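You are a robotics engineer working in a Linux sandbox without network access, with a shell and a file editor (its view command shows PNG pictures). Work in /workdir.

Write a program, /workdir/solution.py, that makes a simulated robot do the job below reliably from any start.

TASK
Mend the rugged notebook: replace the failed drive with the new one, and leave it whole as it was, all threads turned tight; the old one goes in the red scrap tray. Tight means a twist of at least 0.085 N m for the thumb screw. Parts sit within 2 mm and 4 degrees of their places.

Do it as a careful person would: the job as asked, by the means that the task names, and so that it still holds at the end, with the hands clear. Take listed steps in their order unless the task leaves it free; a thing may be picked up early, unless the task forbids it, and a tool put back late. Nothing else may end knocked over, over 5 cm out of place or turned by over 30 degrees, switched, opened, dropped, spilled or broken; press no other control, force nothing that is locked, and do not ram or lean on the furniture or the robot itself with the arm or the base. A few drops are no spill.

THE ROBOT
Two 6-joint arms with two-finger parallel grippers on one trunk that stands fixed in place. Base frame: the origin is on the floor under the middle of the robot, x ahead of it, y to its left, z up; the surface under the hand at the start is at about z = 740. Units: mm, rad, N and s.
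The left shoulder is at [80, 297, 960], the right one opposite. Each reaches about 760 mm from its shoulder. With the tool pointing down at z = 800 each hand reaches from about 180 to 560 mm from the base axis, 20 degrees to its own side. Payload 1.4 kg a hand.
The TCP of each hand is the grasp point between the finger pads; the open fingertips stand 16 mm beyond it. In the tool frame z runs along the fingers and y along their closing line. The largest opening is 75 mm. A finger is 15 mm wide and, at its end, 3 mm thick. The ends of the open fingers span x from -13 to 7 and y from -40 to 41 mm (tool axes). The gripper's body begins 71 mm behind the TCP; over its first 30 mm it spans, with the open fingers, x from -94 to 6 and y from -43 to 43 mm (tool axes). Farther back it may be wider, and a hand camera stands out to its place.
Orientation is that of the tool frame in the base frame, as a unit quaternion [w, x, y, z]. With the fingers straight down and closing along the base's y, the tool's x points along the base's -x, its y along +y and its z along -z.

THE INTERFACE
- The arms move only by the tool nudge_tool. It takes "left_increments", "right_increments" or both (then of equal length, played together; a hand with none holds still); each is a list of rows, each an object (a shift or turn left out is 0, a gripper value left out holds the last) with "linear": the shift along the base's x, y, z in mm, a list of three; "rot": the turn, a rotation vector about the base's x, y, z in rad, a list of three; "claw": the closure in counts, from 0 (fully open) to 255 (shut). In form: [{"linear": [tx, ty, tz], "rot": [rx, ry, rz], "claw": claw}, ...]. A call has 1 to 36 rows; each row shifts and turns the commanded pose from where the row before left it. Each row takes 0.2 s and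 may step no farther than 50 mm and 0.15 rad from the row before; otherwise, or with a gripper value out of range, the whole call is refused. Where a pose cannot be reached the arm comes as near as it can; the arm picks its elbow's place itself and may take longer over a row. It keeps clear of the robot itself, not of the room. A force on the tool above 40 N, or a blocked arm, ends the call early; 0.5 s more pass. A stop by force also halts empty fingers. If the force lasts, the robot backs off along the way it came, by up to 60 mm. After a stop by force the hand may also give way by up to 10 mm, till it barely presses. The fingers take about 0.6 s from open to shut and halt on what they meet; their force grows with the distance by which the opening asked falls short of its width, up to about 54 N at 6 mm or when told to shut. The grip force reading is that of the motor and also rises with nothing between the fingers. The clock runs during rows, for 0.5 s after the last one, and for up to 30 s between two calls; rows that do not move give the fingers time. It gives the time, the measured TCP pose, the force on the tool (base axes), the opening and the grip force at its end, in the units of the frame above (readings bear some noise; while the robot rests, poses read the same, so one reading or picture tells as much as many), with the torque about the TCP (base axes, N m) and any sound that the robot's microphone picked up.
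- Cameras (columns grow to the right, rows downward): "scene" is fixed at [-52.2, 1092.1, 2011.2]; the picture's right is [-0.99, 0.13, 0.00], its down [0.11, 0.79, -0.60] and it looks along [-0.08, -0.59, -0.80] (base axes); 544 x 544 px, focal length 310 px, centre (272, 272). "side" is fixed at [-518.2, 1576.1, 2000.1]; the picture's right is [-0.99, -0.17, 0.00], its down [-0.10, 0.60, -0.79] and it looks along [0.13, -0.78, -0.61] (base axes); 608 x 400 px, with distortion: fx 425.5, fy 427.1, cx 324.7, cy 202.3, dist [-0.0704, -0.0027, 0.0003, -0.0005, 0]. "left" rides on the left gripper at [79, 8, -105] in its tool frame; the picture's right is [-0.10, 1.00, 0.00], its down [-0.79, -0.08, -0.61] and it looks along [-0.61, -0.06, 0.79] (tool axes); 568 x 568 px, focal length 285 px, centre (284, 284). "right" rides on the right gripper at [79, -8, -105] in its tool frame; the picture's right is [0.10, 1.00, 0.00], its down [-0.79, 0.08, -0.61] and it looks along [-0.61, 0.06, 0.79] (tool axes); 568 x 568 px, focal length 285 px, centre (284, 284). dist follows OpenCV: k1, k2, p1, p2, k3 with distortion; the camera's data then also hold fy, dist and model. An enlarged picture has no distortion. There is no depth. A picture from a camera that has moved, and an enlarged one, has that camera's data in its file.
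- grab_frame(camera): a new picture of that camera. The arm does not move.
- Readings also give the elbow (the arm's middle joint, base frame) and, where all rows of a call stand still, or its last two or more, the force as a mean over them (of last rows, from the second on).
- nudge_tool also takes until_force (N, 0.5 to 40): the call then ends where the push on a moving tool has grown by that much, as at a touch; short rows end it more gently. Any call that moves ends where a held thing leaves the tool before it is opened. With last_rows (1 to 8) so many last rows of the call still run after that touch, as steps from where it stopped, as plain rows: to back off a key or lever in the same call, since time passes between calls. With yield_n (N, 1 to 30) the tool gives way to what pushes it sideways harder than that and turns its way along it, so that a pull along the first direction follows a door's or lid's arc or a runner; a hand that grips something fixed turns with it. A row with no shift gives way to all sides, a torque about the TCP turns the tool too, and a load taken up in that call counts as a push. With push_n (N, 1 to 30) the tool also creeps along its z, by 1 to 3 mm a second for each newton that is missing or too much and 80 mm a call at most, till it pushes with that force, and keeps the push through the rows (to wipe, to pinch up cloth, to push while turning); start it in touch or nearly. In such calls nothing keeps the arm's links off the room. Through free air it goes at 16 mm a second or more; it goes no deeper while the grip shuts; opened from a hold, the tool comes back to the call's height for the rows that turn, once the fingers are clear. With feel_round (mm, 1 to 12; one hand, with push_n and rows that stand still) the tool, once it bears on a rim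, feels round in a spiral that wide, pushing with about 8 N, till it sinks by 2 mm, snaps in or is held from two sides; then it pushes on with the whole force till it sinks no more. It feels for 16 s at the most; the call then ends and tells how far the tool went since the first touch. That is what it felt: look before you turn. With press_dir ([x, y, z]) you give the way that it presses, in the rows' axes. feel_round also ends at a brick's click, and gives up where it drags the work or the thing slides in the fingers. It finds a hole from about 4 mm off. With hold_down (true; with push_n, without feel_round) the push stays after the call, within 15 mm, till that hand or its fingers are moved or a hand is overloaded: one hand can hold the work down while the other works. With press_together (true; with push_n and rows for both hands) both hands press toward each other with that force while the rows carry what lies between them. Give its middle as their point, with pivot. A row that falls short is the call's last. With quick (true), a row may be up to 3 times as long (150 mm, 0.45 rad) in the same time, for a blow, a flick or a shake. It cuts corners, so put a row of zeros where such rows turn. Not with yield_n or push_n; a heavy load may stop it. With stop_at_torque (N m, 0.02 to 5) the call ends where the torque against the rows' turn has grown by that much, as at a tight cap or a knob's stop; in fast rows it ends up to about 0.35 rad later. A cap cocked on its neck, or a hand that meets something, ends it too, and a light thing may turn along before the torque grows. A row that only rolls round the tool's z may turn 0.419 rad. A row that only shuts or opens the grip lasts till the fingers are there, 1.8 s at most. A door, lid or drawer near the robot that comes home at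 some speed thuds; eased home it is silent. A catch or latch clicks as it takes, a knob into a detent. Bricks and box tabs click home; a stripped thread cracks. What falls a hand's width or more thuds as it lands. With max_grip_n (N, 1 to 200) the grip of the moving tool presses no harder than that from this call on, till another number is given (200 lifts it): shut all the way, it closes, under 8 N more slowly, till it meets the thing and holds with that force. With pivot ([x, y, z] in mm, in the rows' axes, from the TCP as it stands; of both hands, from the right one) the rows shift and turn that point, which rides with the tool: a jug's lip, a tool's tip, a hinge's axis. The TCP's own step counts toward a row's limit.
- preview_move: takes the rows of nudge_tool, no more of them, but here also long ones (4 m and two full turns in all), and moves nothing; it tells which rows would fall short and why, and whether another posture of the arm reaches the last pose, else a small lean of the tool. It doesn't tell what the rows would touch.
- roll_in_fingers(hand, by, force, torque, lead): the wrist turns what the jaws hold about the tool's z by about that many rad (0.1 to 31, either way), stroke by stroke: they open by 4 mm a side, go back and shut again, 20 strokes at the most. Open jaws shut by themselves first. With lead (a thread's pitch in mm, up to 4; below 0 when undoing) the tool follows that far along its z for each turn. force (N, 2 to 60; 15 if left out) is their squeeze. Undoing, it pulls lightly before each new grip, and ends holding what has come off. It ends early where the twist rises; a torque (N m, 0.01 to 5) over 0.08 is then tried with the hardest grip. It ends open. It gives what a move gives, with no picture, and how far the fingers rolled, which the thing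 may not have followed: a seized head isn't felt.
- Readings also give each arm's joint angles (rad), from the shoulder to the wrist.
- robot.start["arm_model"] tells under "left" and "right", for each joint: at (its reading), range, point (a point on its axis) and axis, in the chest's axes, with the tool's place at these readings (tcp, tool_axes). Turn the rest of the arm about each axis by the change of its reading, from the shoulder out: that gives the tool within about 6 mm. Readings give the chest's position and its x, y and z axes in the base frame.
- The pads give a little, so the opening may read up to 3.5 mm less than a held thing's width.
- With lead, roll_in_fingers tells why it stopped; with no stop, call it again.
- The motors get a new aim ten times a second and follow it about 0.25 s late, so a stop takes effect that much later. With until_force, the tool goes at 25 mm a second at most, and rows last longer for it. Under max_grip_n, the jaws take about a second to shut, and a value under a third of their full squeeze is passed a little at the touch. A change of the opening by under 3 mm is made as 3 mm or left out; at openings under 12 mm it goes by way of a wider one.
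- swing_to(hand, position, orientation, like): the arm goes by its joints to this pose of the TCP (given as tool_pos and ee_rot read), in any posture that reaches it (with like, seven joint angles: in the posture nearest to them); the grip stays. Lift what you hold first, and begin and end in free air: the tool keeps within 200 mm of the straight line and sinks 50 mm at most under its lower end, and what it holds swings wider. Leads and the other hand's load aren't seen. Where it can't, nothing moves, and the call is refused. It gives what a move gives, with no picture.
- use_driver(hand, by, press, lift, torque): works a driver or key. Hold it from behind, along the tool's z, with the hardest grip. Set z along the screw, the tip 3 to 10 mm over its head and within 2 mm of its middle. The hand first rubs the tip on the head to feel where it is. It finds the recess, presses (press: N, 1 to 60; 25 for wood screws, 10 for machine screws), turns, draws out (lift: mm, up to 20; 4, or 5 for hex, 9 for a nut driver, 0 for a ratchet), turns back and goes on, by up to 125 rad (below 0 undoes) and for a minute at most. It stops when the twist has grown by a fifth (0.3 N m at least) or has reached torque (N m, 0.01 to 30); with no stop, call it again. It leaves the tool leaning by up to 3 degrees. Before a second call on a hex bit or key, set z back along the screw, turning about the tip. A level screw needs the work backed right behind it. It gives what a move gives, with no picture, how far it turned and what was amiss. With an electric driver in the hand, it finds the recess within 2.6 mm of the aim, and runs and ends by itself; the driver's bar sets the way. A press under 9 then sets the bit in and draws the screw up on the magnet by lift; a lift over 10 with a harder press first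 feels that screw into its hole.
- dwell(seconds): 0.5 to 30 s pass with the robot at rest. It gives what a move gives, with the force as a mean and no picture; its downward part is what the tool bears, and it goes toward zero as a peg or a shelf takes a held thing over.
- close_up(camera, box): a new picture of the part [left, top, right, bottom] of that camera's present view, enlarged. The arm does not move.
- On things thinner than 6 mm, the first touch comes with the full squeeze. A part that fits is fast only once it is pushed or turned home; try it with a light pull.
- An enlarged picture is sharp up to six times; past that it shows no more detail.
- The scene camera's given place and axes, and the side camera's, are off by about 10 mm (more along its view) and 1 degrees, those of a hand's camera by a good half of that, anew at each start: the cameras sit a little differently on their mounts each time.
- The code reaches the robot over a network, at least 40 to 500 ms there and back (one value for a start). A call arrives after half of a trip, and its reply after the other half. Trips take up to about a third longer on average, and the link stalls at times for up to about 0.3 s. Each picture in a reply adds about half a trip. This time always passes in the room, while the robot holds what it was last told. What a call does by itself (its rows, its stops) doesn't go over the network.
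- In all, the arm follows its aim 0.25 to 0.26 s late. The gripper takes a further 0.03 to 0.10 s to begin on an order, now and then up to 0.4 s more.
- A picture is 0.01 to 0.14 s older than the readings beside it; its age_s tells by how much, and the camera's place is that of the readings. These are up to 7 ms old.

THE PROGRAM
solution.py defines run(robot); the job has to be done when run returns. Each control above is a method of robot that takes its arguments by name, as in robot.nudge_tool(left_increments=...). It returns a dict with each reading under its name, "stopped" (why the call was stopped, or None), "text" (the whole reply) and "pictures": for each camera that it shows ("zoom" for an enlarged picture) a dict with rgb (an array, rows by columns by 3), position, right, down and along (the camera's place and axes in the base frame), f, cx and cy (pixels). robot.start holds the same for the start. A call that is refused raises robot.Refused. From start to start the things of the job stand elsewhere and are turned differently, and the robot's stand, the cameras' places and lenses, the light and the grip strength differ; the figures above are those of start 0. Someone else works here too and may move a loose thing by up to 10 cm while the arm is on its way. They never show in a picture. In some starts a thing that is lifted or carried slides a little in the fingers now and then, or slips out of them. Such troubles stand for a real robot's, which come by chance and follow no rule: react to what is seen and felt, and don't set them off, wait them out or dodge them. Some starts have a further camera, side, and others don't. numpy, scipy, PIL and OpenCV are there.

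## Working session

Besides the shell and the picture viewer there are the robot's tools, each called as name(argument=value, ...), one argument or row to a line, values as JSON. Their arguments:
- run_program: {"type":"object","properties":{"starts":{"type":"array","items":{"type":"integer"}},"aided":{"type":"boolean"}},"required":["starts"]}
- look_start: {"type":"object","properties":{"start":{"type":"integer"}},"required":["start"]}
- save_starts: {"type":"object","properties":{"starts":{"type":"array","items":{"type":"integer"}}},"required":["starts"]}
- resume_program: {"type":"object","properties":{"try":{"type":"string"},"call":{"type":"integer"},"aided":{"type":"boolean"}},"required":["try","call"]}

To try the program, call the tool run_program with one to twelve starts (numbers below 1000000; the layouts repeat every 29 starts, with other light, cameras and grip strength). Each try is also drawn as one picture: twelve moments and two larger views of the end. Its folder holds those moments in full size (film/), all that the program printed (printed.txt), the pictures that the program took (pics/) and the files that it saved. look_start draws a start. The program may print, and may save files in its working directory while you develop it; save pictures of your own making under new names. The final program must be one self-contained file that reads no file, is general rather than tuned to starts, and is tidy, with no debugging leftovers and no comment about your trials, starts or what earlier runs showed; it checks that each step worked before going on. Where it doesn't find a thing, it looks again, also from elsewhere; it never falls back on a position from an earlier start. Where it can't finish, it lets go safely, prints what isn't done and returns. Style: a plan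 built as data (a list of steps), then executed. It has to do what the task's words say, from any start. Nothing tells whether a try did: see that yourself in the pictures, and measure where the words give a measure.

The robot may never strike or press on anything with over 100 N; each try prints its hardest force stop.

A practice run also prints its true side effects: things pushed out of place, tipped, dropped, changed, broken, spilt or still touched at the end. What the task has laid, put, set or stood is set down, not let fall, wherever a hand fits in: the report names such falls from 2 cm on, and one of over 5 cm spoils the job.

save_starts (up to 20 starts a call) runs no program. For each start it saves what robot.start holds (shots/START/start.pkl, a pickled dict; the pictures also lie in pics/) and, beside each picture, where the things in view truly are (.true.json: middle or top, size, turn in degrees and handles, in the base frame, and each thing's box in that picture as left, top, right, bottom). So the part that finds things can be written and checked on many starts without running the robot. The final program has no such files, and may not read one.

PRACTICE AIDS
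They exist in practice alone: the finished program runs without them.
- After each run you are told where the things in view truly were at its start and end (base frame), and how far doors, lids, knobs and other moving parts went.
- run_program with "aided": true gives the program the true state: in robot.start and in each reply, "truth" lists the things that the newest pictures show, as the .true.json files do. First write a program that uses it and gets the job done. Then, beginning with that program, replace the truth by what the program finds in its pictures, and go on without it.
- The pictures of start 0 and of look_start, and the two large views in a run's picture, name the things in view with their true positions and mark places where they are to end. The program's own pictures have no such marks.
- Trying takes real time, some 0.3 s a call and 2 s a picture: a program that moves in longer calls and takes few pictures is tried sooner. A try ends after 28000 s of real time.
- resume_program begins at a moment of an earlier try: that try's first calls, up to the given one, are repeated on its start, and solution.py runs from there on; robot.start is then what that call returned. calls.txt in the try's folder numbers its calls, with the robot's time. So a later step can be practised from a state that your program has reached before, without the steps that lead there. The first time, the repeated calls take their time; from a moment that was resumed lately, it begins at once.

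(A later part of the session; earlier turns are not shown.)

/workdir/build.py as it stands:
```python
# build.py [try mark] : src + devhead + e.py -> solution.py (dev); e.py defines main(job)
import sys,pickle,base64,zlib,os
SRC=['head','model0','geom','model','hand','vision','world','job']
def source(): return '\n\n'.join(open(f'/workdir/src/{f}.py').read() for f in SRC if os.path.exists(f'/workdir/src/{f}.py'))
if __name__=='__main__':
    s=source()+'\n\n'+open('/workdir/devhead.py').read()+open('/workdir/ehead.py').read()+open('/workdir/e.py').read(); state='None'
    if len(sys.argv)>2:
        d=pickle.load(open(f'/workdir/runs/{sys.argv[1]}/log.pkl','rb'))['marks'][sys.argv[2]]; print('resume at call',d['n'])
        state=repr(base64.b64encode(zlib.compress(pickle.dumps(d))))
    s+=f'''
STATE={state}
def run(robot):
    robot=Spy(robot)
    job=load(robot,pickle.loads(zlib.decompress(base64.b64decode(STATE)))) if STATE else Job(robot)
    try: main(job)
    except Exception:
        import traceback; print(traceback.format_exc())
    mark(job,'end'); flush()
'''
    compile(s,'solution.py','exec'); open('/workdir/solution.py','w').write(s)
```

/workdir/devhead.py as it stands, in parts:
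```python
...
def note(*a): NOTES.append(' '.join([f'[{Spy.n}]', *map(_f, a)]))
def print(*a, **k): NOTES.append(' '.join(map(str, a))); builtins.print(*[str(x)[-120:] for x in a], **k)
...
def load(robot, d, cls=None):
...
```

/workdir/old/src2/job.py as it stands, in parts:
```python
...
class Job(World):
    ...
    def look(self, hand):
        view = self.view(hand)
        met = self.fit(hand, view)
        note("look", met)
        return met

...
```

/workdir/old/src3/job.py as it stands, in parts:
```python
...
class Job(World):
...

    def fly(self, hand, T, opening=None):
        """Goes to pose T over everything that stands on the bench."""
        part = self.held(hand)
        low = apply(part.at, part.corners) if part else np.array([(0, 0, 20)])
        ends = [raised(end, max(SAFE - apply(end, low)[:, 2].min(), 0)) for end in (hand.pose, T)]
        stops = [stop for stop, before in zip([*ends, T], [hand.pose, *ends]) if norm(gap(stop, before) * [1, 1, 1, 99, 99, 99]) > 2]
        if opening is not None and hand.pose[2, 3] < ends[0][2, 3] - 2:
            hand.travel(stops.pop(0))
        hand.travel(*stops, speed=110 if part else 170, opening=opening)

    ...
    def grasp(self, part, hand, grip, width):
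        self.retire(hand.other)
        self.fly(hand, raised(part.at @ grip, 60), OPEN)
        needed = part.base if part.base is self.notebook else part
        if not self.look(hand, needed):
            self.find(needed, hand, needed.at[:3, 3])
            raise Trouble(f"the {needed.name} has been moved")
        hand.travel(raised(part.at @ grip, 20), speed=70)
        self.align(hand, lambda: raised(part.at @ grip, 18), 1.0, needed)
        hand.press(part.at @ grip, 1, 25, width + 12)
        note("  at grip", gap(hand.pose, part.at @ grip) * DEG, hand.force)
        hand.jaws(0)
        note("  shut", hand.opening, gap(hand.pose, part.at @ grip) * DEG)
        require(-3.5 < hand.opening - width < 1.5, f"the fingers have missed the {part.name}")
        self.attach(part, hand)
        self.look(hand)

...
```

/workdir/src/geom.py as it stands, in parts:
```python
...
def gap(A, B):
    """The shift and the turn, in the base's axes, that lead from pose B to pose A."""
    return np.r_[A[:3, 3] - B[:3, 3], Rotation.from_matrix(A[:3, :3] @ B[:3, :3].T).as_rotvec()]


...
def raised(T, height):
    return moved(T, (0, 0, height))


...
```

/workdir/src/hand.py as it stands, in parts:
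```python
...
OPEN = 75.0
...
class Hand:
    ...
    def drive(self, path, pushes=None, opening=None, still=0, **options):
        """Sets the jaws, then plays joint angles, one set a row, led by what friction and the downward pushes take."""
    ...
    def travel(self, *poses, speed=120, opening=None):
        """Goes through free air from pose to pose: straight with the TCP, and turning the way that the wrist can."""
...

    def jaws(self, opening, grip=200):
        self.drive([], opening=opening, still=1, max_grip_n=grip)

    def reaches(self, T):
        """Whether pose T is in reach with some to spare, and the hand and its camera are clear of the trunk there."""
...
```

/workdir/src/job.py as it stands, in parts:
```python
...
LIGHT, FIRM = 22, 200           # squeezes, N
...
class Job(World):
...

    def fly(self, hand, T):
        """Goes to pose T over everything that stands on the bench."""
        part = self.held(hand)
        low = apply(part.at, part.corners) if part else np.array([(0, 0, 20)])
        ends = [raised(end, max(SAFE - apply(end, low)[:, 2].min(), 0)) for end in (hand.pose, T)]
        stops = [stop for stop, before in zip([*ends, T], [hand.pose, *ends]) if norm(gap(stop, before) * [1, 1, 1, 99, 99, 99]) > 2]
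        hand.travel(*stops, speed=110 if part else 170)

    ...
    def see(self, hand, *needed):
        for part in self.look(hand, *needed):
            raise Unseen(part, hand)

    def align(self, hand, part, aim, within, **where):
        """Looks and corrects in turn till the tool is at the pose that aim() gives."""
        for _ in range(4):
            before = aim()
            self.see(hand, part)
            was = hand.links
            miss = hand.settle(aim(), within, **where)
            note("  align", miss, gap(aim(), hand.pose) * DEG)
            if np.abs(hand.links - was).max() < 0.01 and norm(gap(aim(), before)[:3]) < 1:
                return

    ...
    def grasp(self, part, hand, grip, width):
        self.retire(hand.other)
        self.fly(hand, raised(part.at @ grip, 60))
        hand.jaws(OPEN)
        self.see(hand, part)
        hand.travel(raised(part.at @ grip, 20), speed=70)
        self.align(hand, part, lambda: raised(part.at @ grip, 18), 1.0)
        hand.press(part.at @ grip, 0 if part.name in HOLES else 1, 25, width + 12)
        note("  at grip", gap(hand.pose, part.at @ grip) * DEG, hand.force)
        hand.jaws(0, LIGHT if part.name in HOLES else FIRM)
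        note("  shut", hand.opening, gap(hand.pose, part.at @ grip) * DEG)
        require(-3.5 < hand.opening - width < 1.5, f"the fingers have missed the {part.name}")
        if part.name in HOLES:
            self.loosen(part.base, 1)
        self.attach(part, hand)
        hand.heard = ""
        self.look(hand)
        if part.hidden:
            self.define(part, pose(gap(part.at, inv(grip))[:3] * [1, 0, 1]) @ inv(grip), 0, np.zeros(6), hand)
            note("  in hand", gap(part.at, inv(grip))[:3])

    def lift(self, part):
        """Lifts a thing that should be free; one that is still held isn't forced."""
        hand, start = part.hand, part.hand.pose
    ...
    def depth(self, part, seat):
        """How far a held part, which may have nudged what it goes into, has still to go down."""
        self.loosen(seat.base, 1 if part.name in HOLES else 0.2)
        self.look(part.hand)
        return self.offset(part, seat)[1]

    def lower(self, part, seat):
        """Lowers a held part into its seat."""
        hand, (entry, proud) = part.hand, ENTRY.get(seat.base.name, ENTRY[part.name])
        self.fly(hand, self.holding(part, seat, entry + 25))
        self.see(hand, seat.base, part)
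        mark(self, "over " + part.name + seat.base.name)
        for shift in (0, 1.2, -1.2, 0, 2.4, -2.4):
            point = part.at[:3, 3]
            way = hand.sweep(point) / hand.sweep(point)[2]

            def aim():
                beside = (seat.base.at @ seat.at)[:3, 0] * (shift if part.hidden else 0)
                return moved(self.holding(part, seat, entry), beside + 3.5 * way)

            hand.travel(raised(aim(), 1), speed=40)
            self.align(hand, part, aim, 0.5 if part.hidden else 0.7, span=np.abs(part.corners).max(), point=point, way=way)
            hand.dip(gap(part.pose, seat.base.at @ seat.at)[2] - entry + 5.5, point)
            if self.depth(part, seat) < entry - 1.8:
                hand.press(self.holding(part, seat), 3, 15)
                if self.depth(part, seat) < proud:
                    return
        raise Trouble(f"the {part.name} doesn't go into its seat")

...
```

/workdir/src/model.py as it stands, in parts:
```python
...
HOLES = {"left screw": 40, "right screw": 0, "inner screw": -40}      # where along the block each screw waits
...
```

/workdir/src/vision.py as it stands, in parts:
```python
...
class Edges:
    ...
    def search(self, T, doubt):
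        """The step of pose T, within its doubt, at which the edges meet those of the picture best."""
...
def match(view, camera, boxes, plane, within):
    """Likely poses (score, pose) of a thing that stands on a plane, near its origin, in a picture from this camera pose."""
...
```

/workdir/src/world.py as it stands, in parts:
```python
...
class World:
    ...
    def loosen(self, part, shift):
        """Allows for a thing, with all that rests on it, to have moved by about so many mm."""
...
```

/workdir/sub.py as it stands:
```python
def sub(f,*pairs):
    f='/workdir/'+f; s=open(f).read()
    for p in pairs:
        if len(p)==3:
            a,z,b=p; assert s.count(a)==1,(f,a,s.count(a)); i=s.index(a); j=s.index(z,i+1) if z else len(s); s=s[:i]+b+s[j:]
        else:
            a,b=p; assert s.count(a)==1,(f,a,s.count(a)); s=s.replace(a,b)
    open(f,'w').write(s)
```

run_program(
  starts=[9,0,13,5],
  aided=true,
)

```text
start 9: the program ran to its end; ended at 726 s after 361 calls; force stops 0; side effects: none; picture: runs/038_start9/film.png
truly, at the start (base frame, mm): service cover middle [511.0, 115.0, 789.0], turned -90.0 degrees; drive middle [347.0, -133.0, 750.0], turned -144.0 degrees; clip-in battery middle [423.0, 115.0, 782.0], turned -90.0 degrees; thumb screw middle [561.0, 27.0, 786.0], turned -90.0 degrees; red scrap tray top [563.0, -167.0, 744.0], turned -93.0 degrees; white precision screwdriver middle [330.0, 645.0, 747.0], turned -178.0 degrees; blue precision screwdriver middle [372.0, 645.0, 747.0], turned 4.0 degrees; red precision screwdriver middle [422.0, 645.0, 747.0], turned 4.0 degrees; screw block middle [460.0, -150.0, 748.0], turned -90.0 degrees; yellow precision screwdriver middle [471.0, 645.0, 747.0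], turned 2.0 degrees; green precision screwdriver middle [319.0, 781.0, 747.0], turned -5.0 degrees; orange precision screwdriver middle [378.0, 780.0, 747.0], turned 177.0 degrees; black precision screwdriver middle [419.0, 781.0, 747.0], turned -5.0 degrees; steel thumb nut middle [331.0, -415.0, 757.0], turned 90.0 degrees; rugged notebook middle [485.0, 115.0, 771.0], turned -90.0 degrees; red scrap tray middle [563.0, -167.0, 752.0], turned -93.0 degrees
truly, at the end (base frame, mm): service cover middle [510.0, 116.0, 789.0], turned -90.0 degrees; drive middle [347.0, -133.0, 750.0], turned -144.0 degrees; clip-in battery middle [422.0, 115.0, 782.0], turned -90.0 degrees; thumb screw middle [560.0, 204.0, 791.0], turned 92.0 degrees; thumb screw middle [561.0, 28.0, 786.0], turned -90.0 degrees; red scrap tray top [563.0, -167.0, 744.0], turned -93.0 degrees; rugged notebook middle [484.0, 115.0, 771.0], turned -90.0 degrees; notebook leaflet middle [743.0, 102.0, 873.0], turned -90.0 degrees; steel thumb nut middle [331.0, -415.0, 757.0], turned 90.0 degrees; cooler clip middle [379.0, -415.0, 762.0], turned -90.0 degrees; steel thumb nut middle [331.0, -461.0, 757.0], turned 90.0 degrees; cooler clip middle [379.0, -460.0, 762.0], turned -90.0 degrees; steel thumb nut middle [331.0, -507.0, 757.0], turned 90.0 degrees; parts block middle [355.0, -485.0, 746.0], turned -90.0 degrees; beeper middle [379.0, -505.0, 754.0], turned -90.0 degrees; steel thumb nut middle [331.0, -553.0, 757.0], turned 90.0 degrees

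start 0: the program ran to its end; ended at 1055 s after 546 calls; force stops 0; side effects: none; picture: runs/038_start0/film.png
truly, at the start (base frame, mm): service cover middle [561.0, 215.0, 789.0], turned -90.0 degrees; drive middle [396.0, -91.0, 750.0], turned -44.0 degrees; clip-in battery middle [473.0, 215.0, 782.0], turned -90.0 degrees; thumb screw middle [611.0, 303.0, 786.0], turned -90.0 degrees; thumb screw middle [611.0, 127.0, 786.0], turned -90.0 degrees; red scrap tray top [639.0, -67.0, 744.0], turned -78.0 degrees; screw block middle [510.0, -50.0, 748.0], turned -90.0 degrees; steel thumb nut middle [381.0, -315.0, 757.0], turned 90.0 degrees; rugged notebook middle [535.0, 215.0, 771.0], turned -90.0 degrees; cooler clip middle [429.0, -315.0, 762.0], turned -90.0 degrees; steel thumb nut middle [381.0, -361.0, 757.0], turned 90.0 degrees; cooler clip middle [429.0, -360.0, 762.0], turned -90.0 degrees; parts block middle [405.0, -385.0, 746.0], turned -90.0 degrees; steel thumb nut middle [381.0, -407.0, 757.0], turned 90.0 degrees; beeper middle [429.0, -405.0, 754.0], turned -90.0 degrees; red scrap tray middle [639.0, -67.0, 752.0], turned -78.0 degrees
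truly, at the end (base frame, mm): service cover middle [561.0, 215.0, 789.0], turned -90.0 degrees; drive middle [396.0, -91.0, 750.0], turned -44.0 degrees; clip-in battery middle [473.0, 215.0, 782.0], turned -90.0 degrees; thumb screw middle [610.0, 304.0, 791.0], turned 134.0 degrees; thumb screw middle [611.0, 128.0, 786.0], turned -90.0 degrees; red scrap tray top [639.0, -67.0, 744.0], turned -78.0 degrees; rugged notebook middle [535.0, 215.0, 771.0], turned -90.0 degrees; notebook leaflet middle [789.0, 249.0, 873.0], turned -89.0 degrees; steel thumb nut middle [381.0, -407.0, 757.0], turned 90.0 degrees; steel thumb nut middle [381.0, -453.0, 757.0], turned 90.0 degrees; steel thumb nut middle [381.0, -361.0, 757.0], turned 90.0 degrees; beeper middle [429.0, -405.0, 754.0], turned -90.0 degrees; cooler clip middle [429.0, -360.0, 762.0], turned -90.0 degrees; parts block middle [405.0, -385.0, 746.0], turned -90.0 degrees; steel thumb nut middle [381.0, -315.0, 757.0], turned 90.0 degrees; cooler clip middle [429.0, -315.0, 762.0], turned -90.0 degrees
the left screw doesn't go into its seat

start 13: the program ran to its end; ended at 605 s after 329 calls; force stops 0; side effects: none; picture: runs/038_start13/film.png
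truly, at the start (base frame, mm): service cover middle [411.0, 215.0, 789.0], turned -90.0 degrees; drive middle [237.0, -125.0, 750.0], turned 110.0 degrees; clip-in battery middle [323.0, 215.0, 782.0], turned -90.0 degrees; thumb screw middle [461.0, 303.0, 786.0], turned -90.0 degrees; thumb screw middle [461.0, 127.0, 786.0], turned -90.0 degrees; red scrap tray top [474.0, -65.0, 744.0], turned -86.0 degrees; rugged notebook middle [385.0, 215.0, 771.0], turned -90.0 degrees; screw block middle [360.0, -50.0, 748.0], turned -90.0 degrees; red scrap tray middle [474.0, -65.0, 752.0], turned -86.0 degrees; cooler clip middle [279.0, -315.0, 762.0], turned -90.0 degrees; steel thumb nut middle [231.0, -315.0, 757.0], turned 90.0 degrees; notebook leaflet middle [616.0, 317.0, 873.0], turned -90.0 degrees; cooler clip middle [279.0, -360.0, 762.0], turned -90.0 degrees; steel thumb nut middle [231.0, -361.0, 757.0], turned 90.0 degrees; parts block middle [255.0, -385.0, 746.0], turned -90.0 degrees; beeper middle [279.0, -405.0, 754.0], turned -90.0 degrees
truly, at the end (base frame, mm): service cover middle [411.0, 215.0, 789.0], turned -90.0 degrees; drive middle [237.0, -125.0, 750.0], turned 110.0 degrees; clip-in battery middle [323.0, 215.0, 782.0], turned -90.0 degrees; thumb screw middle [460.0, 303.0, 791.0], turned 137.0 degrees; thumb screw middle [461.0, 127.0, 786.0], turned -90.0 degrees; red scrap tray top [474.0, -65.0, 744.0], turned -86.0 degrees; rugged notebook middle [385.0, 215.0, 771.0], turned -90.0 degrees; notebook leaflet middle [616.0, 317.0, 873.0], turned -90.0 degrees; beeper middle [279.0, -405.0, 754.0], turned -90.0 degrees; cooler clip middle [279.0, -360.0, 762.0], turned -90.0 degrees; steel thumb nut middle [231.0, -407.0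, 757.0], turned 90.0 degrees; steel thumb nut middle [231.0, -453.0, 757.0], turned 90.0 degrees; parts block middle [255.0, -385.0, 746.0], turned -90.0 degrees; steel thumb nut middle [231.0, -361.0, 757.0], turned 90.0 degrees; cooler clip middle [279.0, -315.0, 762.0], turned -90.0 degrees; steel thumb nut middle [231.0, -315.0, 757.0], turned 90.0 degrees

start 5: the program ran to its end; ended at 652 s after 347 calls; force stops 0; side effects: none; picture: runs/038_start5/film.png
truly, at the start (base frame, mm): service cover middle [461.0, 165.0, 789.0], turned -90.0 degrees; drive middle [295.0, -132.0, 750.0], turned 125.0 degrees; clip-in battery middle [373.0, 165.0, 782.0], turned -90.0 degrees; thumb screw middle [511.0, 253.0, 786.0], turned -90.0 degrees; thumb screw middle [511.0, 77.0, 786.0], turned -90.0 degrees; red scrap tray top [585.0, -131.0, 744.0], turned -91.0 degrees; rugged notebook middle [435.0, 165.0, 771.0], turned -90.0 degrees; screw block middle [410.0, -100.0, 748.0], turned -90.0 degrees; notebook leaflet middle [679.0, 224.0, 873.0], turned -91.0 degrees; steel thumb nut middle [281.0, -365.0, 757.0], turned 90.0 degrees; cooler clip middle [329.0, -365.0, 762.0], turned -90.0 degrees; steel thumb nut middle [281.0, -411.0, 757.0], turned 90.0 degrees; cooler clip middle [329.0, -410.0, 762.0], turned -90.0 degrees; red scrap tray middle [585.0, -131.0, 752.0], turned -91.0 degrees; parts block middle [305.0, -435.0, 746.0], turned -90.0 degrees
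truly, at the end (base frame, mm): service cover middle [461.0, 165.0, 789.0], turned -90.0 degrees; drive middle [295.0, -132.0, 750.0], turned 125.0 degrees; clip-in battery middle [373.0, 165.0, 782.0], turned -90.0 degrees; thumb screw middle [511.0, 253.0, 791.0], turned 130.0 degrees; thumb screw middle [511.0, 77.0, 786.0], turned -90.0 degrees; red scrap tray top [585.0, -131.0, 744.0], turned -91.0 degrees; rugged notebook middle [435.0, 165.0, 771.0], turned -90.0 degrees; notebook leaflet middle [679.0, 224.0, 873.0], turned -91.0 degrees; cooler clip middle [329.0, -410.0, 762.0], turned -90.0 degrees; cooler clip middle [329.0, -365.0, 762.0], turned -90.0 degrees; beeper middle [329.0, -455.0, 754.0], turned -90.0 degrees; steel thumb nut middle [281.0, -411.0, 757.0], turned 90.0 degrees; steel thumb nut middle [281.0, -457.0, 757.0], turned 90.0 degrees; steel thumb nut middle [281.0, -365.0, 757.0], turned 90.0 degrees; parts block middle [305.0, -435.0, 746.0], turned -90.0 degrees; steel thumb nut middle [281.0, -503.0, 757.0], turned 90.0 degrees
```

```bash
cd /workdir && cat > dips.py <<'E'
import sys,re,glob
for d in sorted(glob.glob(f'/workdir/runs/{sys.argv[1]}_*')):
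    print('==',d[14:]); row=[]; 
    for l in open(d+'/notes.txt'):
        if 'in hand' in l: row.append('hand'+re.sub(r' +',' ',l[l.index('[',2):].strip()))
        m=re.search(r'offset \[(.*)\] (\S+)',l)
        if m: v=[float(x) for x in m[1].split()]; row.append(f'({v[0]:.1f},{v[1]:.1f},{float(m[2]):.1f})')
        if not l.startswith('['): row.append(l.strip()[:50])
        if '####' in l:
            if row: print(*l.split()[0:1],*l.split()[3:4],*row)
            row=[]
E
python dips.py 038
```

```text
== 038_start0
[143] s0 hand[-2. 0. -1.83] (0.3,1.2,7.4) (3.9,-0.1,8.4) (-0.8,0.0,5.8) (1.5,0.2,2.0) (1.6,-0.7,0.0)
[190] b0 hand[ 1.51 0. -0.89] (0.6,0.2,2.0) (2.0,-0.0,2.9) (-0.9,0.1,2.5) (0.6,0.2,2.0) (1.8,0.1,-1.7) (-0.5,-0.1,-0.0)
[320] s1 hand[-0.37 0. 0.03] (1.7,0.6,8.6) (3.4,0.1,9.0) (-1.9,-0.1,6.5) (1.2,0.0,6.5) (2.4,-0.3,7.1) (-2.1,-0.0,6.8) the left screw doesn't go into its seat (-0.6,0.2,7.0) (3.5,0.5,8.5) (-0.6,0.0,7.4) (-1.4,-0.1,4.9) (-1.9,0.2,0.5) (-0.7,-0.4,0.0)
[343] b1 hand[0.53 0. 0.38] (-0.6,-0.1,-0.2) (-0.2,0.1,-1.0) (-0.5,-0.1,-0.0)
[376] s2 hand[-2.83 0. -2.55] (1.6,0.0,8.0) (2.4,-0.1,8.4) (-2.1,0.4,4.5) (0.5,-0.5,2.8) (0.7,-0.5,0.0)
[403] b2 hand[ 0.4 0. -0.48] (0.2,-0.0,0.8) (0.6,0.0,-0.6) (-0.4,-0.1,-0.0)
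[465] s3 hand[-1.98 0. -2.3 ] (1.2,0.1,7.4) (2.5,0.1,7.7) (-1.9,0.6,3.0) (-0.2,0.8,3.0) (0.7,0.6,0.0)
[489] b3 hand[ 0.03 0. -0.04] (1.2,-0.1,1.3) (1.7,0.1,-1.2) (-0.2,-0.1,-0.1)
[522] s4 hand[-2.42 0. -2.24] (-0.0,0.1,6.8) (3.7,0.1,8.0) (-1.6,0.2,3.4) (2.2,-0.1,1.9) (1.4,-0.5,0.0)
[546] b4 hand[-0.8 0. 0.39] (0.6,-0.0,-0.3) (1.0,0.1,-0.9) (-0.3,-0.1,-0.0)
== 038_start13
[94] s0 hand[-2.14 0. -2.52] (-1.0,0.2,3.1) (-0.8,0.2,2.7) (-0.7,0.1,0.0)
[120] b0 hand[-0.22 0. -0.37] (-0.7,-0.1,-0.3) (-0.7,0.1,-0.6) (-0.3,-0.1,0.0)
[144] s1 hand[-0.99 0. -0.9 ] (-0.8,0.6,6.0) (0.3,0.1,0.4) (0.6,-0.0,0.0)
[166] b1 hand[ 0.45 0. -0.33] (-1.1,0.0,0.1) (-0.9,0.1,-0.2) (-0.4,-0.1,0.0)
[192] s2 hand[-0.86 0. -1.64] (-1.8,0.0,3.8) (-0.7,0.0,1.4) (-0.3,-0.1,0.0)
[217] b2 hand[-1.2 0. -0.19] (-0.9,0.0,0.1) (-0.8,0.1,-0.6) (-0.3,-0.0,0.0)
[242] s3 hand[-2.34 0. -1.94] (-1.2,0.0,2.7) (0.3,0.1,2.0) (0.6,0.1,0.0)
[271] b3 hand[-1.26 0. -0.43] (-0.3,0.1,0.1) (0.0,0.1,-0.5) (-0.2,-0.1,0.0)
[306] s4 hand[ 0.02 0. -1.53] (-1.8,0.1,6.7) (-0.2,-0.0,4.5) (0.0,0.6,1.0) (0.2,0.6,0.0)
[329] b4 hand[-0.47 0. -0.69] (-0.6,0.0,0.2) (-0.5,0.1,-0.1) (-0.3,-0.1,0.0)
== 038_start5
[94] s0 hand[-1.39 0. -1.81] (-0.9,-0.1,2.2) (-0.5,-0.2,1.8) (-0.6,-0.5,0.0)
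[117] b0 hand[-0.08 0. -0.25] (-1.6,0.2,-0.2) (-1.5,0.3,-0.7) (-0.5,-0.1,0.0)
[144] s1 hand[-0.9 0. -0.72] (-1.8,0.1,3.4) (-0.1,-0.3,0.8) (0.5,-0.6,0.0)
[169] b1 hand[ 0.75 0. -0.5 ] (-0.4,0.1,-0.2) (-0.3,0.2,-0.5) (-0.4,-0.0,-0.0)
[202] s2 hand[-1.53 0. -2.18] (-0.5,0.1,2.3) (1.4,0.2,1.9) (1.4,0.0,-0.0)
[228] b2 hand[-0.02 0. -0.39] (0.0,0.0,1.3) (0.5,0.2,-0.3) (-0.3,-0.0,-0.0)
[262] s3 hand[-1.13 0. -1.25] (-1.1,0.1,4.8) (-0.9,-0.0,0.5) (-1.1,-0.1,-0.0)
[297] b3 hand[-0.27 0. -0.3 ] (0.8,0.1,4.1) (1.6,0.3,3.7) (-1.3,0.1,0.0) (-1.3,0.2,-0.3) (-0.4,0.0,0.0)
[321] s4 hand[-2.88 0. -4.14] (-1.2,0.3,4.3) (-0.3,0.2,3.9) (-0.1,0.0,0.0)
[347] b4 hand[-0.65 0. -0.49] (-0.8,-0.1,1.5) (-0.4,0.2,-0.3) (-0.4,-0.0,-0.0)
== 038_start9
[105] s0 hand[0.41 0. 0.23] (1.8,0.4,6.1) (-0.4,0.3,3.8) (-0.5,-0.2,0.0)
[128] b0 hand[-0.31 0. 0.3 ] (-0.8,0.1,-0.6) (-0.4,0.1,-0.8) (-0.7,-0.0,0.0)
[151] s1 hand[-0.48 0. -0.86] (-0.8,0.0,2.4) (1.1,0.1,0.7) (2.4,-0.7,0.1)
[176] b1 hand[ 0.79 0. -0.87] (-0.0,0.1,-0.1) (0.3,0.1,-0.3) (-0.6,-0.1,-0.0)
[208] s2 hand[ 0.07 0. -1.5 ] (0.3,-0.1,3.3) (1.5,-0.1,0.5) (2.2,-0.9,0.0)
[239] b2 hand[ 0.66 0. -1.27] (-0.3,0.1,0.2) (0.3,0.1,-0.3) (-0.5,0.0,-0.0)
[261] s3 hand[-0.65 0. -0.51] (-0.9,0.4,3.4) (-1.2,0.1,0.4) (0.2,-1.1,0.1)
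[299] b3 hand[ 3.12 0. -1.68] (2.1,-0.2,3.9) (3.0,-0.0,3.8) (-1.3,0.1,0.9) (-0.7,0.1,-0.2) (-0.8,-0.0,0.0)
[325] s4 hand[-1.57 0. -1.22] (-0.0,-0.8,3.9) (1.0,-1.0,1.3) (1.5,-1.7,0.0)
[361] b4 hand[ 0.36 0. -0.93] (1.7,0.2,4.8) (0.7,0.1,0.8) (0.8,0.1,0.6) (-0.5,0.0,-0.0)
```

```bash
cd /workdir && python - <<'E'
import pickle,re
run='038_start0'
L=pickle.load(open(f'/workdir/runs/{run}/log.pkl','rb'))
N={}
for l in open(f'runs/{run}/notes.txt'):
    m=re.match(r'\[(\d+)\] +(offset|align|route|shut|at grip|in hand)(.*)',l)
    if m: N.setdefault(int(m[1]),[]).append(m[2]+re.sub(' +',' ',m[3]))
for n,k,kw,r in L['log']:
    if 84<=n<=320:
        t=[(t['name'][-5:],*map(int,t['centre']),t['tilt']) for t in r.get('truth',[]) if 'centre' in t and ('screw block' in t['name'] or 'thumb screw' in t['name'] and abs(t['centre'][1]-127.5)>2)] if k=='grab_frame' else ''
        if n in N: print(n,t,*N[n])
E
```

```text
84  at grip [-0.4 0.01 0.7 0.24 0.09 0.11] [0.16 0.26 1.26]
85  shut 12.80 [-0.83 1.23 -2.7 0.62 0.05 0.28]
86 [('screw', 611, 303, 791, 2), ('block', 510, -50, 748, 0)] in hand [-2. 0. -1.83]
100  align 0.64 [-0.85 0.04 -1.06 0.18 -0.11 0.22]
102 [('screw', 512, -91, 763, 1), ('block', 510, -50, 748, 0)] offset [ 0.32 1.17 7.32 -0.11 0.42 -0.49] 7.38
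112  align 0.95 [-0.96 0.9 -1.33 0.12 0.12 0.13]
121  align 0.33 [-0.37 0.22 -0.04 -0.21 -0.28 0.16]
123  align 0.24 [-0.29 0.18 -0.06 -0.19 -0.3 0.21]
125 [('screw', 513, -94, 765, 1), ('block', 510, -50, 748, 0)] offset [ 3.91 -0.13 8.39 -0.03 0.3 -0.21] 8.43
135  align 0.57 [ 0.61 -0.32 1.56 -0.36 -0.52 -0.02]
137 [('screw', 510, -91, 762, 1), ('block', 510, -50, 748, 0)] offset [-0.8 0.04 5.76 -0.04 0.63 0.11] 5.85
139 [('screw', 511, -91, 759, 1), ('block', 510, -50, 748, 0)] offset [ 1.53 0.24 2. 0.03 -0.16 -0.11] 2.02
143 [('screw', 511, -91, 756, 0), ('block', 510, -50, 748, 0)] offset [ 1.62 -0.71 0.02 0. -0. -0.11] 0.02 route left screw left 12.80 0.55 notebook [76. 88. 50.8] 0.00
149  align 0.67 [-0.01 -0.58 1.31 -0.23 -0.15 0.04]
151  align 0.46 [-0.1 0.35 0.72 0.11 -0.82 0.02]
152  at grip [ 0.43 -0.05 2.27 -0.14 0.26 0.01] [ 0.23 -0.17 1.56]
153  shut 12.50 [ 0.34 -1.57 -0.2 -0.27 -0.4 0. ]
154 [('screw', 509, -92, 757, 2), ('block', 510, -51, 748, 0)] in hand [ 1.51 0. -0.89]
164  align 0.45 [ 0.48 0.07 0.06 -0.07 0. -0.11]
166 [('screw', 610, 303, 794, 1), ('block', 509, -51, 748, 0)] offset [0.64 0.18 2.02 0.06 0.15 0.09] 2.05
168 [('screw', 611, 303, 799, 0), ('block', 509, -51, 748, 0)] align 0.14 [ 0.16 0.05 0.03 0.04 0.06 -0.06]
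170 [('screw', 611, 303, 795, 0), ('block', 509, -51, 748, 0)] offset [ 1.96 -0.04 2.91 -0.02 0.17 0.1 ] 2.93
174  align 0.30 [-0.35 -0.09 -0.94 -0.09 0.2 0.1 ]
176 [('screw', 609, 303, 794, 1), ('block', 509, -51, 748, 0)] offset [-0.86 0.11 2.43 0.12 0.36 -0.08] 2.49
180  align 0.42 [ 0.34 0.05 0.28 0.15 -0.49 -0.16]
182  align 0.31 [-0.13 -0.26 -0.28 -0.02 -0.39 -0.25]
184 [('screw', 610, 303, 794, 1), ('block', 509, -51, 748, 0)] offset [0.64 0.25 1.91 0. 0.7 0.22] 1.99
186 [('screw', 611, 303, 791, 0), ('block', 509, -51, 748, 0)] offset [ 1.83 0.05 -1.72 0.05 0. -0.07] -1.72
190 [('screw', 611, 303, 791, 0), ('block', 509, -51, 748, 0)] offset [-0.47 -0.08 -0.04 0. -0. -0.08] -0.04 route left screw left 12.80 0.55 block [ 0. 40. 16.] 2.41
196  align 0.75 [ 0.73 0.17 0.19 0. -0.28 -0.05]
197  at grip [ 0.16 -0.24 0.68 0.01 0.02 -0.07] [0.12 0.02 0.98]
198  shut 12.50 [-0.34 -0.2 -0.04 0.04 0.13 -0.12]
199 [('screw', 611, 303, 791, 0), ('block', 509, -51, 748, 0)] in hand [-0.37 0. 0.03]
206  align 0.34 [-0.34 0.04 -0.01 0.05 -0.05 -0.27]
208 [('screw', 511, -93, 764, 1), ('block', 509, -51, 748, 0)] offset [1.74 0.6 8.56 0.01 0.14 0.35] 8.58
218  align 0.30 [-0.38 0.19 -0.04 -0.23 -0.28 0.19]
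227  align 0.31 [ 0.07 -0.1 0.37 -0.54 -0.67 0.19]
228 [('screw', 511, -94, 766, 1), ('block', 509, -51, 748, 0)] align 0.28 [-0.03 -0.13 0.47 -0.57 -0.64 0.13]
230 [('screw', 511, -94, 764, 1), ('block', 509, -51, 748, 0)] offset [ 3.36 0.06 8.94 0.04 0.62 -0.07] 9.02
240  align 0.91 [ 0.74 -0.35 -0.32 -0.08 -0.09 -0.01]
249  align 0.94 [ 0.85 -0.33 -0.12 -0.12 -0.08 -0.04]
251 [('screw', 507, -91, 762, 1), ('block', 509, -51, 748, 0)] offset [-1.91 -0.05 6.43 0.07 0.34 0.13] 6.48
256  align 0.14 [ 0.09 -0.14 0.2 0.15 0.39 -0.11]
257 [('screw', 509, -93, 766, 1), ('block', 509, -51, 748, 0)] align 0.30 [ 0.51 -0.21 0.91 0.08 0.35 -0.1 ]
259 [('screw', 509, -92, 763, 1), ('block', 509, -51, 748, 0)] offset [ 1.2 0.04 6.47 0.14 -0.11 0.05] 6.50
268  align 0.22 [ 0.11 -0.12 0.58 0.19 0.39 -0.02]
269 [('screw', 510, -94, 766, 1), ('block', 509, -51, 748, 0)] align 0.49 [ 0.77 -0.3 1.1 0.15 0.35 -0.08]
271 [('screw', 509, -93, 764, 1), ('block', 509, -51, 748, 0)] offset [ 2.43 -0.26 7.08 0.11 0.04 0.22] 7.10
274  align 0.40 [ 0.32 0.08 0.33 0.33 -0.08 0.11]
276 [('screw', 506, -89, 763, 1), ('block', 509, -51, 748, 0)] offset [-2.1 -0.02 6.7 -0.3 0.11 -0.02] 6.75
282  align 0.37 [ 0.26 -0.19 0. -0.14 -0.17 -0.1 ]
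284 [('screw', 508, -90, 763, 1), ('block', 509, -51, 748, 0)] offset [-0.62 0.22 6.99 0.05 0.43 0.16] 7.05
294  align 1.00 [-1.13 0.52 -1.26 0.07 0.36 -0.04]
296 [('screw', 511, -93, 764, 1), ('block', 509, -51, 748, 0)] offset [ 3.5 0.53 8.41 0.22 -0.21 0.01] 8.46
300  align 0.13 [ 0.12 0.09 0.12 -0.05 0.04 -0.04]
302 [('screw', 508, -91, 764, 1), ('block', 509, -51, 748, 0)] offset [-0.58 0. 7.38 0.08 0.14 0.03] 7.41
312  align 0.87 [ 0.11 0.21 -2.14 -0.07 -0.08 0.03]
314 [('screw', 507, -90, 761, 1), ('block', 509, -51, 748, 0)] offset [-1.37 -0.11 4.76 0.01 1. -0.02] 4.88
316 [('screw', 507, -90, 757, 0), ('block', 509, -51, 748, 0)] offset [-1.92 0.2 0.4 0.04 0.55 0.02] 0.47
320 [('screw', 507, -90, 756, 0), ('block', 509, -51, 748, 0)] offset [-0.67 -0.4 0.02 0. -0. 0.12] 0.02 route left screw left 12.80 0.55 notebook [76. 88. 50.8] 0.00
```

```bash
cd /workdir && python - <<'E'
import pickle,numpy as np
np.set_printoptions(precision=1,suppress=True,linewidth=200)
for run in ('038_start0','038_start5'):
    L=pickle.load(open(f'/workdir/runs/{run}/log.pkl','rb'))['log']; M=[l for l in L if l[1]=='nudge_tool' and 'left_increments' in l[2]]
    k=0
    for a,b,c in zip(M,M[1:],M[2:]):
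        rows=c[2]['left_increments']
        if all(not np.any(r.get('linear',0)) for r in rows) and c[0]>70 and k<22:
            k+=1
            J=lambda l:np.array(l[3]['left_joint angles'])[[0,1,3,4,5,6]]*1e3
            print(c[0],'open',b[3]['left_opening'],'->',c[3]['left_opening'],'before',np.subtract(b[3]['left_tool_pos'],a[3]['left_tool_pos']),'now',np.subtract(c[3]['left_tool_pos'],b[3]['left_tool_pos']),J(c)-J(b),round(c[3]['time_s']-b[3]['time_s'],1))
E
```

```text
79 open 49.6 -> 74.6 before [-2.2  9.7 39.9] now [-0.1  0.8  0.3] [ -3.  -7.  12. -11.  -1.  -4.] 1.8
85 open 25.3 -> 12.8 before [ -0.3  -1.2 -16.8] now [-0.4  1.5 -3.4] [  0.   4.   9. -12.   7.  -3.] 4.1
140 open 12.8 -> 25.9 before [ 1.1 -0.7 -3.8] now [1.5 1.1 0.4] [ 0. -2.  0. -2.  8. -5.] 2.5
145 open 74.9 -> 74.9 before [-2.8 -7.  19.1] now [0. 0. 0.] [0. 0. 0. 0. 0. 0.] 1.6
153 open 25.0 -> 12.5 before [ -1.1  -1.  -15.6] now [ 0.1 -1.7 -2. ] [  4.  -2.  18. -24.   7.   0.] 2.1
187 open 12.5 -> 25.6 before [ 0.5 -0.4 -4.1] now [-3.3 -0.2 -3.6] [-1. -1. 14. -6.  0. -1.] 2.6
192 open 74.9 -> 74.9 before [-0.1 -0.8 17.8] now [0.1 0.  0. ] [0. 0. 0. 0. 0. 0.] 1.5
198 open 25.3 -> 12.5 before [  1.    0.9 -17.2] now [-0.5 -0.5 -0.7] [ 0.  2.  2.  0.  1. -1.] 2.1
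317 open 12.5 -> 25.6 before [-0.3  0.2 -4.2] now [ 0.  -0.4  0.4] [0. 0. 0. 0. 0. 0.] 3.0
322 open 74.6 -> 74.6 before [-1.9 -2.4 16.1] now [ 0.  -0.1  0.1] [ 0. -2.  0.  0.  0.  0.] 1.6
329 open 24.6 -> 12.5 before [  0.4  -0.1 -17.5] now [ 0.1 -0.1 -1.7] [ 0.  2.  2. -4.  1.  0.] 2.2
340 open 12.5 -> 25.6 before [-0.3 -0.2 -1.2] now [-2.7 -0.1 -4.3] [0. 9. 0. 7. 0. 0.] 2.6
345 open 74.6 -> 74.6 before [ 1.9 -0.9 13.6] now [0. 0. 0.] [0. 0. 0. 0. 0. 0.] 1.6
350 open 25.0 -> 12.5 before [ -1.4  -0.1 -22.5] now [ 0.4 -0.4 -1.3] [  0.  -2.   7. -12.  -2.   0.] 2.1
373 open 12.5 -> 25.6 before [-0.1 -1.5 -1.7] now [ 0.2 -0.3  0.2] [ 0.  0.  0. -1.  2. -2.] 2.6
378 open 74.9 -> 74.9 before [-1.3 -4.1 11.2] now [0. 0. 0.] [0. 0. 0. 0. 0. 0.] 1.5
387 open 25.3 -> 12.5 before [ -0.4  -0.3 -14.5] now [-0.6 -1.2 -1.1] [  4.   0.   9. -14.   2.   0.] 2.3
400 open 12.5 -> 25.6 before [-0.4  0.5 -1.7] now [-4.6 -0.3 -4.3] [ 0.  2. 11.  5.  1. -2.] 2.7
405 open 74.9 -> 74.9 before [ 5.5 -0.4 19.4] now [0. 0. 0.] [0. 0. 0. 0. 0. 0.] 1.5
410 open 25.3 -> 12.5 before [  0.1   0.1 -20.1] now [ 0.  -0.5 -1.9] [  1.   2.   7. -11.  -2.   1.] 2.3
462 open 12.5 -> 25.6 before [-0.1 -3.2  0.3] now [1.5 1.8 0.3] [-1.  0.  0.  0.  6. -5.] 2.5
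467 open 74.9 -> 74.9 before [-1.9 -6.  13.4] now [0. 0. 0.] [0. 0. 0. 0. 0. 0.] 1.5
71 open 50.0 -> 74.8 before [-2.5  2.9 37. ] now [ 0.   0.6 -0.5] [0. 2. 0. 0. 2. 0.] 1.9
77 open 25.2 -> 12.9 before [ -0.5   0.3 -17.8] now [-0.3  1.2 -2.5] [  0.   0.  10. -12.   7.  -4.] 1.9
91 open 12.9 -> 25.8 before [ 0.1  0.1 -0.2] now [ 0.2 -0.4  0.7] [ 2. -2.  0.  0.  1.  2.] 2.3
96 open 74.5 -> 74.5 before [ 0.   0.2 14.1] now [0. 0. 0.] [0. 0. 0. 0. 0. 0.] 1.3
101 open 24.8 -> 12.9 before [  1.    0.5 -18.3] now [ 0.5  0.7 -2.6] [ 0.  5.  0. -3.  2. -2.] 2.1
114 open 12.6 -> 25.5 before [-0.2  0.3 -0.5] now [-1.4  0.5 -4.1] [-2. 11.  0.  0. -2. -4.] 2.1
119 open 74.5 -> 74.5 before [ 1.1 -1.1 16.7] now [0. 0. 0.] [0. 0. 0. 0. 0. 0.] 1.3
124 open 25.2 -> 12.6 before [ -1.6  -0.2 -19.5] now [ 0.7  0.7 -0.8] [-2.  0.  3. -7.  0.  0.] 1.9
141 open 12.6 -> 25.8 before [ 0.7 -0.5 -2. ] now [-0.2 -0.7  0.6] [2. 0. 0. 1. 0. 0.] 2.1
146 open 74.8 -> 74.8 before [-0.7  1.3 10.3] now [0. 0. 0.] [0. 0. 0. 0. 0. 0.] 1.3
151 open 24.8 -> 12.6 before [ -0.2  -0.7 -19.2] now [ 0.4 -0.2 -1.4] [ 0.  0.  5. -8.  0.  0.] 1.9
166 open 12.6 -> 25.5 before [-0.1  0.4 -0.5] now [-4.4  0.7 -2.9] [ 0.  0. 14.  0.  0.  0.] 2.0
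171 open 75.1 -> 75.1 before [ 2.1 -1.  14.5] now [0. 0. 0.] [0. 0. 0. 0. 0. 0.] 1.3
177 open 25.5 -> 12.6 before [ -0.2   0.1 -17.8] now [-0.6  0.2 -2. ] [ 2.  1.  5. -6.  2.  0.] 2.1
199 open 12.6 -> 25.5 before [ 1.2 -1.4 -0.2] now [-0.3 -0.1  0.1] [2. 0. 0. 0. 2. 4.] 2.0
204 open 74.8 -> 74.8 before [-0.1  0.5 11.9] now [0. 0. 0.] [0. 0. 0. 0. 0. 0.] 1.3
211 open 24.8 -> 12.6 before [ -0.4  -0.9 -16.6] now [-0.1  0.2 -1.3] [ 0.  1.  2. -2. -4.  0.] 1.9
225 open 12.6 -> 25.5 before [-0.1 -0.1 -1.8] now [-4.   0.4 -4.4] [ 0.  4. 10.  0.  2.  0.] 2.0
230 open 75.1 -> 75.1 before [ 3.8 -1.  14.1] now [0. 0. 0.] [0. 0. 0. 0. 0. 0.] 1.3
235 open 25.2 -> 12.6 before [ -2.    0.2 -22. ] now [ 0.7  0.5 -0.3] [-2.  0.  0. -3. -2. -5.] 1.9
259 open 12.6 -> 25.5 before [-0.1  0.1 -4. ] now [ 0.4 -0.1  0. ] [ 0. -5.  9. -9.  0.  0.] 1.9
264 open 75.1 -> 75.1 before [ 0.9 -1.6 14.5] now [0. 0. 0.] [0. 0. 0. 0. 0. 0.] 1.3
```

```bash
cd /workdir && python - <<'E'
from sub import sub
sub('src/hand.py',
 ("    def jaws(self, opening, grip=200):\n",'''    def jaws(self, opening, grip=200):
        """Sets the jaws; eases off first, or their jolt would let the arm slip on."""
        self.drive([self.links], 0)
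'''))
sub('src/job.py',
 ("        hand.jaws(OPEN)\n        self.see(hand, part)\n","        self.see(hand, part)\n"),
 ("        self.fly(hand, raised(part.at @ grip, 60))\n","        self.fly(hand, raised(part.at @ grip, 60), OPEN)\n"),
 ("    def fly(self, hand, T):","    def fly(self, hand, T, opening=None):"),
 ("        hand.travel(*stops, speed=110 if part else 170)","        hand.travel(*stops, speed=110 if part else 170, opening=opening)"),
 ("        hand.jaws(0, LIGHT if part.name in HOLES else FIRM)\n","        if part.name in HOLES:\n            self.look(hand)\n        hand.jaws(0, LIGHT if part.name in HOLES else FIRM)\n"),
 ("        if part.name in HOLES:\n            self.loosen(part.base, 1)\n",""),
 ("        hand.heard = \"\"\n        self.look(hand)\n","        hand.heard = \"\"\n"),
 ("            note(\"  in hand\", gap(part.at, inv(grip))[:3])\n","            note(\"  in hand\", gap(part.at, inv(grip))[:3])\n        else:\n            self.look(hand)\n"),
 ("            if self.depth(part, seat) < entry - 1.8:","            if part.hidden or self.depth(part, seat) < entry - 1.8:"))
E
python build.py; grep -n "jaws(" src/*.py
```

```text
src/hand.py:224:    def jaws(self, opening, grip=200):
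src/job.py:184:        hand.jaws(0, LIGHT if part.name in HOLES else FIRM)
src/job.py:214:        other.jaws(0)
src/job.py:247:        hand.jaws(hand.opening + 13)
```

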